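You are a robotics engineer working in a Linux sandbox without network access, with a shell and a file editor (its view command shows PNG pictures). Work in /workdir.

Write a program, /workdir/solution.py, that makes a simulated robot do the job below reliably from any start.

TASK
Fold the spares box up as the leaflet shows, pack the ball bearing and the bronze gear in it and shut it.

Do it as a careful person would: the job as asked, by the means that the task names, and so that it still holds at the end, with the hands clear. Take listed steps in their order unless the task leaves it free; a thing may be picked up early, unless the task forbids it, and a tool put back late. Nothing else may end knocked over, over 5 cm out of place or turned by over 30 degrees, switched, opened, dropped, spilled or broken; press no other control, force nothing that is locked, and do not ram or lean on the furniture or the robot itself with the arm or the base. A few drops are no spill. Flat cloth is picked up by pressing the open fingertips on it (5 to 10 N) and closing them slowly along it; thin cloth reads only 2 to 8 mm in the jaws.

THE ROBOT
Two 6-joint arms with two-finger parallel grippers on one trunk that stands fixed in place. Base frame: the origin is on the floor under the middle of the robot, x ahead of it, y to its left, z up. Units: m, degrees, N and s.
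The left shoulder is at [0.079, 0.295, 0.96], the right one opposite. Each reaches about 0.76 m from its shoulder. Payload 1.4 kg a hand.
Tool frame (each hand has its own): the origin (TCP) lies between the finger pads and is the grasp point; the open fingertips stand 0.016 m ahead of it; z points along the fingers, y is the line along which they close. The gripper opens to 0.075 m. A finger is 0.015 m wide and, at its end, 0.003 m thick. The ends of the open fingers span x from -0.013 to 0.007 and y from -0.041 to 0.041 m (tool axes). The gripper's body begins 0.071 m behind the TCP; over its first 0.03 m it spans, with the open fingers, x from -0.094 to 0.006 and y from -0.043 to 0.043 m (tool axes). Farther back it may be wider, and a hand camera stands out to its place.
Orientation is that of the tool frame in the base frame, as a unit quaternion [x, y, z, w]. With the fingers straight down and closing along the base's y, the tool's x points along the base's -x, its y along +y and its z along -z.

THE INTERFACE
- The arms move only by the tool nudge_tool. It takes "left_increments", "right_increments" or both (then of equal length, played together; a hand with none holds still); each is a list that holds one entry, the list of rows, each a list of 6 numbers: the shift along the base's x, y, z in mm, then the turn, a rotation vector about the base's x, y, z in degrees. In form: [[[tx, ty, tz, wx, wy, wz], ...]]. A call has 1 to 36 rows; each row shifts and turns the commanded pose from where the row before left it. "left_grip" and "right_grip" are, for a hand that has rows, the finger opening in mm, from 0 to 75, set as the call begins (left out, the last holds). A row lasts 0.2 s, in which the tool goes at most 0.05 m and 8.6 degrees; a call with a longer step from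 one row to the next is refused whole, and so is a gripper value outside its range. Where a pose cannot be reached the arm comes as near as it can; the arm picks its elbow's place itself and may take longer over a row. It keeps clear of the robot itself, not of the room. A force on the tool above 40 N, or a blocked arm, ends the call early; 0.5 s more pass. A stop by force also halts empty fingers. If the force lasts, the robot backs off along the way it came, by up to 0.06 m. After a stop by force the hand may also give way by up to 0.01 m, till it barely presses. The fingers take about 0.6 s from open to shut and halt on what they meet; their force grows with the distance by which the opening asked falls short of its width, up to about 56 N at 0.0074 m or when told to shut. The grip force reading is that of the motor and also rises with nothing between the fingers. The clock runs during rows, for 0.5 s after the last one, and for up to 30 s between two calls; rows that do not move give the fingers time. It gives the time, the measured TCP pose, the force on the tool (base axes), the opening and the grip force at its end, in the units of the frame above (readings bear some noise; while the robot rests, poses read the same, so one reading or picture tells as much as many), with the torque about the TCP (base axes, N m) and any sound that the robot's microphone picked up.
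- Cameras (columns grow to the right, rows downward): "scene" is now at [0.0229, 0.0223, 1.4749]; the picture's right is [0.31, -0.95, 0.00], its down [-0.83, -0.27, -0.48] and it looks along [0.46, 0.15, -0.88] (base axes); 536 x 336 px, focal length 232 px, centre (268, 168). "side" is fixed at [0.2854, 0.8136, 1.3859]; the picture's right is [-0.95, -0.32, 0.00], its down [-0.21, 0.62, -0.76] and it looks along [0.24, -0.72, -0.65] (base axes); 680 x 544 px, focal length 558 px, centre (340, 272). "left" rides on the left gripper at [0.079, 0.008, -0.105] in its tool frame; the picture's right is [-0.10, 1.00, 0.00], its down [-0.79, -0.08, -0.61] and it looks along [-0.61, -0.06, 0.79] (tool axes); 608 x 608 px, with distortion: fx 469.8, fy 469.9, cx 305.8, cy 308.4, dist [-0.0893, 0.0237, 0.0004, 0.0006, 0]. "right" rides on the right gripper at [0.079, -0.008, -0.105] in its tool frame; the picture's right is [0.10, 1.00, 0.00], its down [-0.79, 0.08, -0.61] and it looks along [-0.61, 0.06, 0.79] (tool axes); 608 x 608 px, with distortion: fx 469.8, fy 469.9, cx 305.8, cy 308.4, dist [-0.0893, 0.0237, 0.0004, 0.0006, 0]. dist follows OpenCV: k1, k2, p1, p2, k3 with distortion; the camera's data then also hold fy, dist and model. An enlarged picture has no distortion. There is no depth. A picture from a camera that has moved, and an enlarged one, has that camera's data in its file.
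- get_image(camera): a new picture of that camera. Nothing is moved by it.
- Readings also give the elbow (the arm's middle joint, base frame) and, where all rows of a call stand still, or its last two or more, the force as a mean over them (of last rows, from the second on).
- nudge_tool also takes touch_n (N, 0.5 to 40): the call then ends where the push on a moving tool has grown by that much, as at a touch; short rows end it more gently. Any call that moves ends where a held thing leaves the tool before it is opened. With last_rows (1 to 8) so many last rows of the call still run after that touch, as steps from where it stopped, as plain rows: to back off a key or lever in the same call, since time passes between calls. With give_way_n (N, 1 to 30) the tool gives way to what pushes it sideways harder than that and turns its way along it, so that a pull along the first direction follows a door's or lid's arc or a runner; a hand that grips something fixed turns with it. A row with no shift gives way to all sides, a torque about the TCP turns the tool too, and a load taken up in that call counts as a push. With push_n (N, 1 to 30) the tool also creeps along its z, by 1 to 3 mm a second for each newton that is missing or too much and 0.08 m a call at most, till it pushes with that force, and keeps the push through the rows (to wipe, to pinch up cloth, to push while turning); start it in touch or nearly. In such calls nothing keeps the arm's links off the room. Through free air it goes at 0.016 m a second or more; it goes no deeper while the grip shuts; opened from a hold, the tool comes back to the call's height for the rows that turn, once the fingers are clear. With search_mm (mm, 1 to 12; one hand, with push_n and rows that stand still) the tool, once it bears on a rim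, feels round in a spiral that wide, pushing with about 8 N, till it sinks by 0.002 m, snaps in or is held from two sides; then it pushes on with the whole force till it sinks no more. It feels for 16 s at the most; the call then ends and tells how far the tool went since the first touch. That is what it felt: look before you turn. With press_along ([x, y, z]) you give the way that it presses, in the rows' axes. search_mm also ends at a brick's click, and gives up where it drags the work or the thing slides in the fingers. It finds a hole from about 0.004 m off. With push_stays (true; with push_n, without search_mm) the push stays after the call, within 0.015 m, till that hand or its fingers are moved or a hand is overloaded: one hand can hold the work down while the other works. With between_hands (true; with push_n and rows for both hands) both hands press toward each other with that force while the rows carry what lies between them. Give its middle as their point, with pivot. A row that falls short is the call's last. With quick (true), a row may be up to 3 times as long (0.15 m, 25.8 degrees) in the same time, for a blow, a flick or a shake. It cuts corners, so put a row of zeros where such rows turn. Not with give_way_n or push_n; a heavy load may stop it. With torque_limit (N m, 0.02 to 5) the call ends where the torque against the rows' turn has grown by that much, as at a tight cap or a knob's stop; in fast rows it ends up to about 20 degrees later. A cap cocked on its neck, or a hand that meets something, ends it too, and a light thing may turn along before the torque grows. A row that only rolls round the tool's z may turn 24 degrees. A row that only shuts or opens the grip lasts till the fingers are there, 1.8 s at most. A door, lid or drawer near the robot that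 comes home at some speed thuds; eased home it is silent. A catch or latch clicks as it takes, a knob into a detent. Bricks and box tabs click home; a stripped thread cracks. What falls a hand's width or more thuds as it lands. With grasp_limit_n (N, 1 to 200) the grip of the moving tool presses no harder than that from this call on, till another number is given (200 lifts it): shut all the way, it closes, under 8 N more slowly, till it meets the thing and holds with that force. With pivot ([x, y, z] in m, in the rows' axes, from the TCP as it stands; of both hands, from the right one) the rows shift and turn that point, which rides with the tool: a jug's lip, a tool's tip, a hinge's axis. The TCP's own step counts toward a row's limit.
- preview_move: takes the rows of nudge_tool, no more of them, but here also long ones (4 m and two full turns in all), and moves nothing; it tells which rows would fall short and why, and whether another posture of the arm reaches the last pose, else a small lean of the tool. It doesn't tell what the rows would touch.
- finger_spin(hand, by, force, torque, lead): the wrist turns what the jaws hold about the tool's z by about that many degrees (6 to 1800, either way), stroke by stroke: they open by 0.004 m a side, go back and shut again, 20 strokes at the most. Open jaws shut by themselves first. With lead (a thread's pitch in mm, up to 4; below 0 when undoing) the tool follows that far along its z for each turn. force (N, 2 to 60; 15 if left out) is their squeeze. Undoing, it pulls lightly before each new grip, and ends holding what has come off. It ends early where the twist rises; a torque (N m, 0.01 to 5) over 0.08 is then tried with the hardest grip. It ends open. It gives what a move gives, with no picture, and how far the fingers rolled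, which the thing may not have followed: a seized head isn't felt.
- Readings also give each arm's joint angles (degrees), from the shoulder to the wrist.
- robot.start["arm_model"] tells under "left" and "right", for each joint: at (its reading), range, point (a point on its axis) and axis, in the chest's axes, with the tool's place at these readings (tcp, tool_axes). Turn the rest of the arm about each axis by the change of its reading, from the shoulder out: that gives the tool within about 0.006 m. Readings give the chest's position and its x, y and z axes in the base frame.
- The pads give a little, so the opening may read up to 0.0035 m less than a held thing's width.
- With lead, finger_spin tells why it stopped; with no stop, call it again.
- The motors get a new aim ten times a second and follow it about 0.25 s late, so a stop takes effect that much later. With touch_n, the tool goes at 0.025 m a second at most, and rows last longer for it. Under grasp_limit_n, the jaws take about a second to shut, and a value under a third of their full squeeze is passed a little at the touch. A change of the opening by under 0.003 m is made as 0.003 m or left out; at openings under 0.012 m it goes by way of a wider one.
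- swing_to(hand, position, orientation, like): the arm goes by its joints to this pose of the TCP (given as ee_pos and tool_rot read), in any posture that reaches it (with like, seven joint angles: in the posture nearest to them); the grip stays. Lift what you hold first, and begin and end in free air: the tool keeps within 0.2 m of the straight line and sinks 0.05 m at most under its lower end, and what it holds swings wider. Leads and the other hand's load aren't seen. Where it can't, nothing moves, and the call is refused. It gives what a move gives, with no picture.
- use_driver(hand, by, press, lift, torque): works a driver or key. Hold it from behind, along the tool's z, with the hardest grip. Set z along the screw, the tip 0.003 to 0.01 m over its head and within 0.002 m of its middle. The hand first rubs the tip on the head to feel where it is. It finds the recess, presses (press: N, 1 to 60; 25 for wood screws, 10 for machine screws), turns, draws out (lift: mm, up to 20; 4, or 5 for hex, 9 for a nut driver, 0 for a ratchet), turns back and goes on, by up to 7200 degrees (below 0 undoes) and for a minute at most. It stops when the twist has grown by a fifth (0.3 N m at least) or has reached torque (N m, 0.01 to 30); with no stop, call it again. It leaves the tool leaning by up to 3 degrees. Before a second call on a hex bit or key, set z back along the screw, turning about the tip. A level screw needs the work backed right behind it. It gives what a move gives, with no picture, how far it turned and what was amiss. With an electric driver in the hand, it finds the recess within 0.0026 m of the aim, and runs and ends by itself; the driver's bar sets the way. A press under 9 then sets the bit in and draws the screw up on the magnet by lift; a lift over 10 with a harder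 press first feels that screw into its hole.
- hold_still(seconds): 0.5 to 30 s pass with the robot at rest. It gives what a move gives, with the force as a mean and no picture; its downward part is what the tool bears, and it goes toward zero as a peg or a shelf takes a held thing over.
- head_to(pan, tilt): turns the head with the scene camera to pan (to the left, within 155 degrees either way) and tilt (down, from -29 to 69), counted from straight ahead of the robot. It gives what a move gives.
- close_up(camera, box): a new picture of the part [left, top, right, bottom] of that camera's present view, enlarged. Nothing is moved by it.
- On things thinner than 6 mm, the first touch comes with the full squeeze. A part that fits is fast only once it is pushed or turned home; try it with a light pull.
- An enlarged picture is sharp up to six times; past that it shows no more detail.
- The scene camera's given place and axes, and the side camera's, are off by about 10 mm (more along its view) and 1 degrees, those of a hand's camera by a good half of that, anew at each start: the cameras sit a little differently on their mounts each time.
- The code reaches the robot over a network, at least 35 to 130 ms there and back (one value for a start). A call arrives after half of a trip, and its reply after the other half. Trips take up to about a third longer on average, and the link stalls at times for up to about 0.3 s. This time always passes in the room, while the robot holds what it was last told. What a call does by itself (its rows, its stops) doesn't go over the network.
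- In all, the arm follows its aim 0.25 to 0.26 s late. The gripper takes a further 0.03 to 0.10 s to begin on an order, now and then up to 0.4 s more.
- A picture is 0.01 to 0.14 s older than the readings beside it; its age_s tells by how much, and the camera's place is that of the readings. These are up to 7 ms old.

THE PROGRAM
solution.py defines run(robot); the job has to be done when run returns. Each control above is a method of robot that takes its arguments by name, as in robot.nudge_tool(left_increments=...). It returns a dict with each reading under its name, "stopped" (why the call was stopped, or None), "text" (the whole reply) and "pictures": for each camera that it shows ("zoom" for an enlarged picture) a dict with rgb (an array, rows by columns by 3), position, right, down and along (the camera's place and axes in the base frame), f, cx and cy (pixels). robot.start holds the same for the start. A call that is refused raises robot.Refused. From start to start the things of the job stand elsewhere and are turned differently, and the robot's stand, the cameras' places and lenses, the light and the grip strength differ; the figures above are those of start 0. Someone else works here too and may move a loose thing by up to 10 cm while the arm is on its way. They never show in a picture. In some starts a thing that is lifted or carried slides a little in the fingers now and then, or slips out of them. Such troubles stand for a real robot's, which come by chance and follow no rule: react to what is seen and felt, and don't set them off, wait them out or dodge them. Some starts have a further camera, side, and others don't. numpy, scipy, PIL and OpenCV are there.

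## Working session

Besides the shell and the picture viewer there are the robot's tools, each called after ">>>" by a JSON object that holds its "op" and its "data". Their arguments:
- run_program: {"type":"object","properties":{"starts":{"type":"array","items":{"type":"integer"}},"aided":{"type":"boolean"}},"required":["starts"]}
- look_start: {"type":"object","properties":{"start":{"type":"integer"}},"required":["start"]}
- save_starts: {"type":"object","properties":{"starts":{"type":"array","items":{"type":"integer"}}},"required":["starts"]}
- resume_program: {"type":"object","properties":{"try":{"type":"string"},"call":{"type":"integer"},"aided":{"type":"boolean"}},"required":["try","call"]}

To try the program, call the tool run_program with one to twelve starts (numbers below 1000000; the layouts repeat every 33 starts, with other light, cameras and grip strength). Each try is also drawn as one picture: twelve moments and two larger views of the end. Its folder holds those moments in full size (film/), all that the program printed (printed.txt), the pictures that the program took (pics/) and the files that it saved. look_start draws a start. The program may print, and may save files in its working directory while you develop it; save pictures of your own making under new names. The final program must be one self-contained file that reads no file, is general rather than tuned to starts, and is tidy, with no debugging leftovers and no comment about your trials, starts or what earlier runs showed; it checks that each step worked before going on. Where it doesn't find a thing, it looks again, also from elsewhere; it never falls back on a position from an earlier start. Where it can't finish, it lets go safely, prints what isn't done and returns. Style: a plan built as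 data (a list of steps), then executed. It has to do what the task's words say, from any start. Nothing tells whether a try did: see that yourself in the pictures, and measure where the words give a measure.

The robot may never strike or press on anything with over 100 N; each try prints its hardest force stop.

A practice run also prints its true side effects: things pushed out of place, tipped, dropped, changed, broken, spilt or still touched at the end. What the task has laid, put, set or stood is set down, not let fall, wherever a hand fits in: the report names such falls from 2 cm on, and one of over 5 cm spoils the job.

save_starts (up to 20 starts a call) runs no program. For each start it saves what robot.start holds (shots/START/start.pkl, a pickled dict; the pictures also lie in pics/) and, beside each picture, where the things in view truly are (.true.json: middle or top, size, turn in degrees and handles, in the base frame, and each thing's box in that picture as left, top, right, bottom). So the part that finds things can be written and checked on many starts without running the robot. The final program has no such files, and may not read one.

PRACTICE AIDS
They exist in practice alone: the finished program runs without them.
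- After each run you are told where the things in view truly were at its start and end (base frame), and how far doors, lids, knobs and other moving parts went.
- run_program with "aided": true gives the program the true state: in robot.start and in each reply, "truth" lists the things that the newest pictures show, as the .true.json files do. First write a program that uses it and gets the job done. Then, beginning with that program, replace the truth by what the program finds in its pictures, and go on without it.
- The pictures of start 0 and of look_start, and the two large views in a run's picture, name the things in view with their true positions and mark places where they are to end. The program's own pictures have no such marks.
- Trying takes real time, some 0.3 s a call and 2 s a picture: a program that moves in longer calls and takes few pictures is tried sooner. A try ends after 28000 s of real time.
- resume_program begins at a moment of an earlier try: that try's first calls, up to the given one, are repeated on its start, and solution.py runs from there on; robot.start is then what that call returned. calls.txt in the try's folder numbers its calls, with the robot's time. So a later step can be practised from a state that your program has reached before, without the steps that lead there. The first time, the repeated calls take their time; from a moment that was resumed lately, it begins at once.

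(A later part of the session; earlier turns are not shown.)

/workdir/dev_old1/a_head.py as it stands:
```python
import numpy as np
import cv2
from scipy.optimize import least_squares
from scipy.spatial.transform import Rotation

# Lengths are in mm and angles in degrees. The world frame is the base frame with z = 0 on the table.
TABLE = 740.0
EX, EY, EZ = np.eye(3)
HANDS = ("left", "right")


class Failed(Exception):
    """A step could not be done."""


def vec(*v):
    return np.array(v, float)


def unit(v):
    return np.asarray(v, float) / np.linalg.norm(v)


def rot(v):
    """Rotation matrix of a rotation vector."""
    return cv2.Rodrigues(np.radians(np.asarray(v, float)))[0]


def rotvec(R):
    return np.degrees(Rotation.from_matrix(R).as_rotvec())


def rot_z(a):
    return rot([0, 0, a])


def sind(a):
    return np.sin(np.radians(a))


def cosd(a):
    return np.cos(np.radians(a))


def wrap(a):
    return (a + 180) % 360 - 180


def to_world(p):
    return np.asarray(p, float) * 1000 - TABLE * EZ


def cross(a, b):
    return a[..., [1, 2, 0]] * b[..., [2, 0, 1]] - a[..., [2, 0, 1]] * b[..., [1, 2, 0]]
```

```bash
cd /workdir; cat env.sh mk.sh; ls dev; wc -l dev/*.py
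```

```text
LIB="dev/a_head.py dev/b_arm.py dev/c_view.py dev/d_rig.py dev/e_box.py dev/f_plan.py dev/g_ops.py dev/x_dbg.py"
#!/bin/bash
cd /workdir; cat "$@" > solution.py; python3 -m py_compile solution.py
a_head.py
b_arm.py
base.py
c_view.py
d_rig.py
e1.py
e2.py
e3.py
e4.py
e5.py
e6.py
e7.py
e_box.py
f1.py
f2.py
f3.py
f4.py
f5.py
f6.py
f7.py
f8.py
f_plan.py
g1.py
g2.py
g3.py
g4.py
g5.py
g_ops.py
h1.py
h10.py
h2.py
h3.py
h4.py
h5.py
h6.py
h7.py
h8.py
h9.py
vis0.py
x_dbg.py
    84 dev/a_head.py
   219 dev/b_arm.py
    71 dev/base.py
   126 dev/c_view.py
   181 dev/d_rig.py
    17 dev/e1.py
    11 dev/e2.py
    16 dev/e3.py
    19 dev/e4.py
    12 dev/e5.py
    15 dev/e6.py
    22 dev/e7.py
   103 dev/e_box.py
    16 dev/f1.py
    17 dev/f2.py
    27 dev/f3.py
    20 dev/f4.py
    24 dev/f5.py
    40 dev/f6.py
    14 dev/f7.py
    28 dev/f8.py
   110 dev/f_plan.py
    27 dev/g1.py
    12 dev/g2.py
    25 dev/g3.py
    26 dev/g4.py
    13 dev/g5.py
   670 dev/g_ops.py
    62 dev/h1.py
    47 dev/h10.py
    55 dev/h2.py
     8 dev/h3.py
    54 dev/h4.py
    72 dev/h5.py
    67 dev/h6.py
    76 dev/h7.py
    13 dev/h8.py
    32 dev/h9.py
    57 dev/vis0.py
   133 dev/x_dbg.py
  2641 total
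```

```bash
cd /workdir; cat dev/a_head.py dev/b_arm.py dev/c_view.py
```

```text
from contextlib import suppress

import numpy as np
import cv2
from scipy.optimize import least_squares
from scipy.spatial.transform import Rotation

# Lengths are in mm and angles in degrees. The world frame is the base frame with z = 0 on the table.
TABLE = 740.0
EX, EY, EZ = np.eye(3)
HANDS = ("left", "right")


class Failed(Exception):
    """A step could not be done."""


class Slipped(Failed):
    """What the jaws held has left them."""


def vec(*v):
    return np.array(v, float)


def vecs(*parts):
    """Vectors from their parts, which may be arrays."""
    return np.stack(np.broadcast_arrays(*parts), -1).astype(float)


def norm(v):
    return np.sqrt(dot(v, v))


def unit(v):
    return v / norm(v)[..., None]


def dot(a, b):
    return (a * b).sum(-1)


def turned(R, v):
    return (R @ v[..., None])[..., 0]


def inverse(R):
    return np.swapaxes(R, -1, -2)


def rot(v):
    """Rotation matrices of rotation vectors."""
    v = np.radians(v)
    return Rotation.from_rotvec(v.reshape(-1, 3)).as_matrix().reshape(*v.shape, 3)


def rotvec(R):
    return np.degrees(Rotation.from_matrix(R.reshape(-1, 3, 3)).as_rotvec()).reshape(R.shape[:-1])


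def rot_z(a):
    return rot(vecs(0, 0, a))


def sind(a):
    return np.sin(np.radians(a))


def cosd(a):
    return np.cos(np.radians(a))


def wrap(a):
    return (a + 180) % 360 - 180


def to_world(p):
    return np.asarray(p, float) * 1000 - TABLE * EZ


def cross(a, b):
    return a[..., [1, 2, 0]] * b[..., [2, 0, 1]] - a[..., [2, 0, 1]] * b[..., [1, 2, 0]]


# ---------------------------------------------------------------- arms

JOINTS = [0, 1, 3, 4, 5, 6]
TIP = vec(0, 0, 16)                    # middle of the fingertips, in the tool frame
WRIST = vec(-44, 0, -182.3)            # where the last two joints' axes meet, from the fingertips
WRIST_LINK = 74.0
MOST_LAG = 95                          # a command much farther from the tool counts as a blocked arm
SENSE = {"left": vec(-1, 1, 1, 1, 1, -1), "right": vec(1, 1, 1, 1, -1, 1)}
MASSES = vec(0, 1.3, 1.0, 0.45, 0.4, 0.7)
# Balls (x, y, z, radius) that stand for the hand's body and camera in the tool's axes, and for the wrist in its own.
BODY_BALLS = np.array([(x, way * y, z, r) for way in (-1, 1) for x, y, z, r in
                       ((-95, 24, -83, 10), (0, 26, -78, 8), (-74, 40, -106, 8), (-20, 40, -106, 8))]
                      + [(-20, 0, -50, 12), (-44, 0, -105, 36), (-44, 0, -160, 28), (87, 0, -137, 14), (44, 0, -132, 9)], float)
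WRIST_BALLS = np.array([(-8, 0, -8, 30), (25, 0, 0, 29), (73, 0, 3, 31), (68, 0, -23, 32), (4, 0, -65, 49)], float)
FOREARM_BALLS = np.array([(55, 26), (148, 27), (225, 45)], float)
RADII = np.r_[BODY_BALLS[:, 3], WRIST_BALLS[:, 3], FOREARM_BALLS[:, 1]]
STIFFNESS = vec(80, 80, 80, 10, 10, 10) * np.pi / 180 * 1000     # N mm per degree
SAG = vec(0, -0.15, -0.2, -0.05, -0.05, -0.08)                    # middle of the band in which friction holds a joint
FRICTION = vec(0.58, 0.48, 0.45, 0.8, 0.93, 0.8)                  # half its width, which grows with the joint's load
FRICTION_PER_LOAD = vec(0, 0.115, 0.1, 0, 0, 0)
LINK_FLEX = 0.1                                                   # share of a joint's yielding that its link adds
PLAY = vec(0.16, 0.04, 0, 0.05, 0.1, 0.12)                        # how far a link trails its motor
# Error model: joint offsets, joint flex under weight, shift and tilt of the shoulder, shift and tilt of the camera.
ERROR_MEAN = np.r_[[0] * 6, 0, 0, 0.1, 0.6, 1.0, 0.5, 0, 0, 0, 0, -1.2, 0, [0] * 6]
ERROR_SIGMA = np.r_[1, 1, 1, 1.5, 2, 2, 0.01, 0.1, 0.2, 0.4, 0.4, 0.5, 12, 12, 6, 0.4, 0.4, 1.5, 5, 5, 5, 0.7, 0.7, 0.7]


class Arm:
    """Kinematics of one arm, the errors of its readings, and the state of its command."""

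    def __init__(self, start, side):
        model = start["arm_model"][side]
        chest = to_world(start["chest position"])
        self.side = side
        self.q0 = np.array(model["at"])[JOINTS]
        self.limits = np.array(model["range"])[JOINTS]
        self.points = np.array(model["point"])[JOINTS] * 1000 + chest
        self.axes = unit(np.array(model["axis"])[JOINTS])
        self.R0 = Rotation.from_matrix(np.array(model["tool_axes"]).T).as_matrix()
        self.tip0 = np.array(model["tcp"]) * 1000 + chest + self.R0 @ TIP
        view = View(start["pictures"][side])
        self.camera = self.R0.T @ (view.p - to_world(start[side + "_ee_pos"])) - TIP, self.R0.T @ view.R
        self.error = ERROR_MEAN.copy()
        self.sightings = []
        self.tips_seen = None
        self.sag = SAG.copy()
        self.slack = np.zeros(6)
        self.q = self.q0.copy()
        self.read(start)
        self.command = self.q.copy()
        self.wanted = self.q.copy()
        self.offset = np.zeros(6)
        self.trim = np.zeros(6)
        self.give = np.zeros(6)
        self.goal = None
        self.exact = True
        self.opening = self.gap

    def read(self, reply):
        R = Rotation.from_quat(reply[self.side + "_tool_rot"]).as_matrix()
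        self.q = self.invert(self.chain, to_world(reply[self.side + "_ee_pos"]) + R @ TIP, R)[0] - PLAY * self.slack
        self.gap = reply[self.side + "_finger_gap"] * 1000
        self.squeeze = reply[self.side + "_grip_force"]
        self.force = np.array(reply[self.side + "_wrist_force"])

    def chain(self, q):
        """Fingertip place, tool axes, joint axes and joint places for the joint angles q."""
        turns = rot(self.axes * (q - self.q0)[..., None])
        R, t = np.eye(3), np.zeros(3)
        axes, points = np.empty((2, *q.shape, 3))
        for i in range(6):
            axes[..., i, :], points[..., i, :] = R @ self.axes[i], R @ self.points[i] + t
            R = R @ turns[..., i, :, :]
            t = points[..., i, :] - R @ self.points[i]
        return R @ self.tip0 + t, R @ self.R0, axes, points

    def weight_torque(self, q):
        p, R, axes, points = self.chain(q)
        centres = (points + np.roll(points, -1, -2)) / 2
        centres[..., 4, :], centres[..., 5, :] = points[..., 5, :], p + R @ [-35, 0, -100]
        beyond = np.triu(np.ones((6, 6))) * MASSES
        return dot(cross(beyond @ centres - beyond.sum(1)[:, None] * points, -0.00981 * EZ), axes)

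    def true_chain(self, q, error=None, torque=None):
        """As chain, but where the arm truly is when it reads q."""
        e = self.error if error is None else error
        torque = self.weight_torque(q) if torque is None else torque
        p, R, axes, points = self.chain(q + e[:6] + e[6:12] * torque)
        tilt, foot = rot(e[15:18]), self.points[0]
        return ((p - foot) @ tilt.T + foot + e[12:15], tilt @ R, axes @ tilt.T,
                (points - foot) @ tilt.T + foot + e[12:15])

    def pose(self):
        return self.true_chain(self.q)[:2]

    def plane_angles(self, p, R):
        """Joint angles in closed form, but for their zeros. Places in the arm's plane are complex: up + i out."""
        shoulder = self.points[1] - self.points[0]
        upper, fore = norm(np.diff(self.points[1:4], axis=0))
        wrist, fingers = p + R @ WRIST - self.points[0], R[..., 2]
        out = unit(wrist * [1, 1, 0])
        across = cross(EZ, out)
        pitch = np.arctan2(-dot(fingers, out), -fingers[..., 2]) + np.pi
        span = (wrist[..., 2] - shoulder[2] + 1j * (dot(wrist, out) - norm(shoulder[:2]))
                - WRIST_LINK * np.exp(1j * pitch))
        bend = np.arccos(np.clip((abs(span) ** 2 - upper ** 2 - fore ** 2) / (2 * upper * fore), -1, 1))
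        lift = np.angle(span) - np.angle(upper + fore * np.exp(1j * bend))
        pin = cross(across, fingers)
        return np.degrees(vecs(np.arctan2(out[..., 1], out[..., 0]), lift, bend, pitch - lift - bend,
                               np.arcsin(dot(fingers, across)), np.arctan2(-dot(pin, R[..., 1]), dot(pin, R[..., 0]))))

    def invert(self, chain, p, R, rounds=4):
        zeros = self.q0 - SENSE[self.side] * self.plane_angles(self.tip0, self.R0)
        aim_p, aim_R = p, R
        for _ in range(rounds):
            q = zeros + SENSE[self.side] * self.plane_angles(aim_p, aim_R)
            pq, Rq = chain(q)[:2]
            aim_p, aim_R = aim_p + p - pq, R @ inverse(Rq) @ aim_R
        return q, norm(p - pq)

    def margin(self, q):
        """How far a posture is from the joints' limits and from the stretched arm."""
        return np.minimum(np.minimum(q - self.limits[:, 0], self.limits[:, 1] - q).min(-1), q[..., 2] - 22)

    def solve(self, p, R, rounds=4):
        """Joint readings at which the hand truly has this pose."""
        return self.invert(self.true_chain, p, R, rounds)[0]

    def yielding(self, q, load):
        """How far the joints give way under a load (force, torque)."""
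        p, _, axes, points = self.chain(q)
        return (dot(cross(axes, p[..., None, :] - points), load[..., None, :3])
                + dot(axes, load[..., None, 3:])) / STIFFNESS

    def lag(self, q, ahead):
        """How far from the tool's centre a command lies that is so far ahead of the joints."""
        (p0, R0), (p1, R1) = self.chain(q)[:2], self.chain(q + ahead)[:2]
        return norm(p1 - p0 - (R1 - R0) @ TIP)

    def balls(self, q):
        """Centres of the balls that stand for the hand's body, its camera, the wrist and the forearm."""
        p, R, _, points = self.chain(q)
        wrist, bend, elbow = p + R @ WRIST, points[..., 3, :], points[..., 2, :]
        across, link = unit(cross(EZ, wrist - self.points[0])), unit(wrist - bend)
        return np.concatenate([p[..., None, :] + BODY_BALLS[:, :3] @ inverse(R),
                               wrist[..., None, :] + WRIST_BALLS[:, :3] @ np.stack([cross(link, across), across, link], -2),
                               bend[..., None, :] + FOREARM_BALLS[:, :1] * unit(elbow - bend)[..., None, :]], -2)

    def mount(self, error=None):
        e = self.error if error is None else error
        return self.camera[0] + e[18:21], rot(e[21:24]) @ self.camera[1]

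    def camera_pose(self, q, error=None, torque=None):
        p, R = self.true_chain(q, error, torque)[:2]
        offset, turn = self.mount(error)
        return p + R @ offset, R @ turn

    def joints_of(self, view):
        """The joint readings that belong to a picture of this arm's camera."""
        R = view.R @ self.camera[1].T
        return self.invert(self.chain, view.p - R @ self.camera[0], R)[0] - PLAY * self.slack

    def calibrate(self):
        """Fit the error model to the camera poses and fingertips seen so far."""
        torques = [self.weight_torque(q) for q, *_ in self.sightings]
        lever = self.camera[1].T @ -self.camera[0]

        def misses(e):
            out = [(e - ERROR_MEAN) / ERROR_SIGMA]
            for (q, p, R, weight), torque in zip(self.sightings, torques):
                pc, Rc = self.camera_pose(q, e, torque)
                out.append(weight @ np.r_[R.T @ (pc + Rc @ lever - p) - lever, rotvec(R.T @ Rc)])
            if self.tips_seen is not None:
                view, corners, pixels = self.tips_seen
                offset, turn = self.mount(e)
                out.append((view.pixels((corners - offset) @ turn) - pixels).ravel() / 0.6)
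            return np.concatenate(out)

        self.error = least_squares(misses, self.error, x_scale=ERROR_SIGMA, loss="soft_l1", f_scale=2.5, max_nfev=8).x

    def friction(self, q):
        return FRICTION + FRICTION_PER_LOAD * np.abs(self.weight_torque(q))

    def aim(self, q, load):
        """The command that brings the joints on to q through their friction and exerts a load (force, torque)."""
        give = self.yielding(q, load)
        step = q - self.wanted + LINK_FLEX * (give - self.give)
        share = 1 - np.exp(-np.abs(step) / (0.08 if load[2] > -8 else 0.3))
        self.offset += (self.sag + np.sign(step) * self.friction(q) - self.offset) * share
        self.slack += (np.sign(step) - self.slack) * share
        self.wanted, self.give = q, give
        ahead = self.offset + self.trim + give
        return q + ahead * min(1, MOST_LAG / (self.lag(q, ahead) + 1))

    def learn_sag(self):
        """After a free move: learn from how far the moving joints stayed behind their command."""
        self.offset = self.command - self.q
        surprise = self.offset - self.sag - np.sign(self.slack) * self.friction(self.q)
        self.sag += 0.12 * np.clip(surprise, -0.5, 0.5) * (np.abs(self.slack) > 0.95)
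        self.wanted = self.q.copy()

    def correct(self, q):
        """The command that takes up the last small way to q."""
        p, _, axes, points = self.chain(q)
        step = q - self.q
        way = np.sign(step) * (np.linalg.norm(cross(axes, p - points), axis=1) * np.radians(np.abs(step)) > 0.35)
        edge = self.sag + way * (self.friction(q) - 0.08)
        self.offset = self.command - self.q
        self.offset = np.where((edge - self.offset) * way > 0, edge, self.offset)
        self.slack = np.where(way != 0, way, self.slack)
        self.wanted = q
        return self.q + step * np.abs(way) + self.offset

    def row_to(self, command):
        (p0, R0), (p1, R1) = self.chain(self.command)[:2], self.chain(command)[:2]
        self.command = command
        return np.r_[p1 - R1 @ TIP - p0 + R0 @ TIP, rotvec(R1 @ R0.T)]


# ---------------------------------------------------------------- pictures

class View:
    """A picture with its camera: place p and axes R (right, down, along) in the world."""

    def __init__(self, picture):
        self.rgb = np.asarray(picture["rgb"])
        self.p = to_world(picture["position"])
        self.R = Rotation.from_matrix(np.c_[picture["right"], picture["down"], picture["along"]]).as_matrix()
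        self.f = vec(picture["f"], picture.get("fy") or picture["f"])
        self.centre = vec(picture["cx"], picture["cy"])
        self.dist = np.array(picture["dist"] if picture.get("dist") is not None else [0] * 5, float)
        self.smooth = cv2.GaussianBlur(self.rgb.astype(np.float32), (0, 0), 0.7)

    def pixels(self, X):
        """Pixels of points in the camera's frame."""
        depth = np.maximum(X[..., 2], 1)
        x, y = X[..., 0] / depth, X[..., 1] / depth
        k1, k2, p1, p2, _ = self.dist
        r = np.minimum(x * x + y * y, 1.5)
        g = 1 + k1 * r + k2 * r * r
        x, y = x * g + 2 * p1 * x * y + p2 * (r + 2 * x * x), y * g + p1 * (r + 2 * y * y) + 2 * p2 * x * y
        return np.stack([x, y], -1) * self.f + self.centre

    def project(self, P):
        return self.pixels((P - self.p) @ self.R)

    def sample(self, uv, image=None):
        """Colours at these pixels; NaN outside the picture."""
        uv = np.clip(uv - 0.5, -50, 5000).astype(np.float32)
        return cv2.remap(self.smooth if image is None else image, uv[..., 0], uv[..., 1], cv2.INTER_LINEAR,
                         borderMode=cv2.BORDER_CONSTANT, borderValue=(np.nan,) * 4)


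def blueness(rgb):
    return (rgb[..., 2] - rgb[..., 0]) / (rgb.sum(-1) + 30)


# Outline of the flat blank's right half in the box's frame: x to the right side, y toward the lid.
CARD = 3.0
OUTLINE = [[(0, -170.2), (24, -170.2)], [(27, -173.2), (57, -173.2)], [(61, -170.2), (70.6, -170.2), (73.5, -122.5)],
           [(79.9, -90), (79.9, -130.8), (109.5, -130.8), (119.3, -111), (119.3, -74)], [(121.3, -73), (121.3, 73)],
           [(119.3, 74), (119.3, 104.9), (109.3, 124.9), (79.9, 124.9)],
           [(72, 127.6), (81.1, 130.1), (90.1, 137.8), (99.2, 150.4), (108.4, 168), (108.4, 242.7), (72, 256.2)],
           [(66, 264.5), (55.1, 299), (0, 299)]]


def outline_points(step=3.0):
    """Points on the top face's outline, and the direction of the outline at each."""
    points, ways = [], []
    for line in OUTLINE:
        for a, b in zip(np.array(line[:-1]), np.array(line[1:])):
            length, way = np.linalg.norm(b - a), unit(b - a)
            for t in np.linspace(2, length - 2, max(2, int(length / step))):
                x, y = a + t * way
                points += [(x, y, CARD), (-x, y, CARD)]
                ways += [(way[0], way[1], 0), (way[0], -way[1], 0)]
    return np.array(points), np.array(ways)


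def find_edges(view, X, ways, reach):
    """Card-to-table edges near the outline points X (camera frame): pixels, normals, which were found."""
    uv = view.pixels(X)
    along = view.pixels(X + ways) - uv
    normal = np.c_[-along[:, 1], along[:, 0]] / (np.linalg.norm(along, axis=1)[:, None] + 1e-9)
    steps = np.arange(-reach - 6, reach + 6.1, 0.5)
    rgb = view.sample(uv[:, None] + steps[None, :, None] * normal[:, None])
    blue, tint = rgb[..., 2] - rgb[..., 0], blueness(rgb)
    plausible = (tint[:, 6:-18] > 0.08) & (np.minimum(tint[:, 18:-6], tint[:, 24:]) < -0.04)
    drop = np.where(plausible, np.nan_to_num(blue[:, 10:-14] - blue[:, 14:-10]), 0)
    best = np.argmax(drop * (1 - 0.3 * np.abs(steps[12:-12]) / reach), 1)
    rows = np.arange(len(best))
    found = (drop[rows, best] > 10) & (X[:, 2] > 30) & (best > 0) & (best < drop.shape[1] - 1)
    shift = steps[12:-12][best]
    if reach <= 4:
        level = np.nan_to_num(blue - 0.5 * blue[rows, best + 5][:, None])
        away = np.where((level[:, :-1] > 0) & (level[:, 1:] <= 0), np.abs(steps[:-1] - shift[:, None]), 99)
        k = away.argmin(1)
        found &= away[rows, k] < 3
        shift = steps[k] + 0.5 * level[rows, k] / (level[rows, k] - level[rows, k + 1] + 1e-9)
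    return uv + shift[:, None] * normal, normal, found


def locate_camera(view, points, ways, about, reaches=(40, 30, 20, 12, 8, 4, 3, 3)):
    """Move the view's camera till the outline (world frame) lies on the edges. Gives the fit's covariance or None."""
    for reach in reaches:
        target, normal, found = find_edges(view, (points - view.p) @ view.R, ways @ view.R, reach)
        if found.sum() < 40:
            return None
        target, normal = target[found], normal[found]
        sigma = max(reach / 5, 0.5)
        for _ in range(4):
            X = (points[found] - view.p) @ view.R
            uv = view.pixels(X)
            miss = ((target - uv) * normal).sum(1)
            slope = np.stack([((view.pixels(X + 0.01 * e) - uv) * normal).sum(1) * 100 for e in np.eye(3)], 1)
            J = -np.c_[slope, np.radians(cross(X - about, slope))]
            weight = 1 / (sigma ** 2 + miss ** 2)
            H = J.T @ (J * weight[:, None]) + np.diag([1 / 10 ** 2] * 3 + [1 / 3 ** 2] * 3) * (10 if reach > 10 else 1)
            step = np.linalg.solve(H, J.T @ (weight * miss))
            pivot = view.p + view.R @ (about + step[:3])
            view.R = view.R @ rot(step[3:])
            view.p = pivot - view.R @ about
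    close = np.abs(miss) < 1.2
    return np.linalg.inv(H) if close.sum() >= 60 and close.mean() > 0.7 else None


def find_fingertips(views, expected):
    """The two fingertips' ends in pictures of one hand camera: what stays dark while the background changes."""
    bright = np.max([v.smooth.max(2) for v in views], 0)
    tips = []
    for u, v in expected.astype(int):
        patch = cv2.resize(bright[v - 50:v + 70, u - 55:u + 55], None, fx=4, fy=4, interpolation=cv2.INTER_LINEAR)
        finger, ground = np.percentile(patch[-120:], 12), np.percentile(patch[:80], 30)
        count, labels, stats, _ = cv2.connectedComponentsWithStats((patch < (finger + ground) / 2).astype(np.uint8))
        if count < 2:
            return None
        blob = labels == 1 + np.argmax(stats[1:, cv2.CC_STAT_AREA])
        top = np.flatnonzero(blob.sum(1) >= 6)[0]
        columns = np.flatnonzero(blob[min(top + 16, len(blob) - 1)])
        if top == 0 or not 25 < len(columns) < 70:
            return None
        tips.append((u - 55 + (columns.mean() + 0.5) / 4, v - 50 + top / 4))
    return np.array(tips)
```

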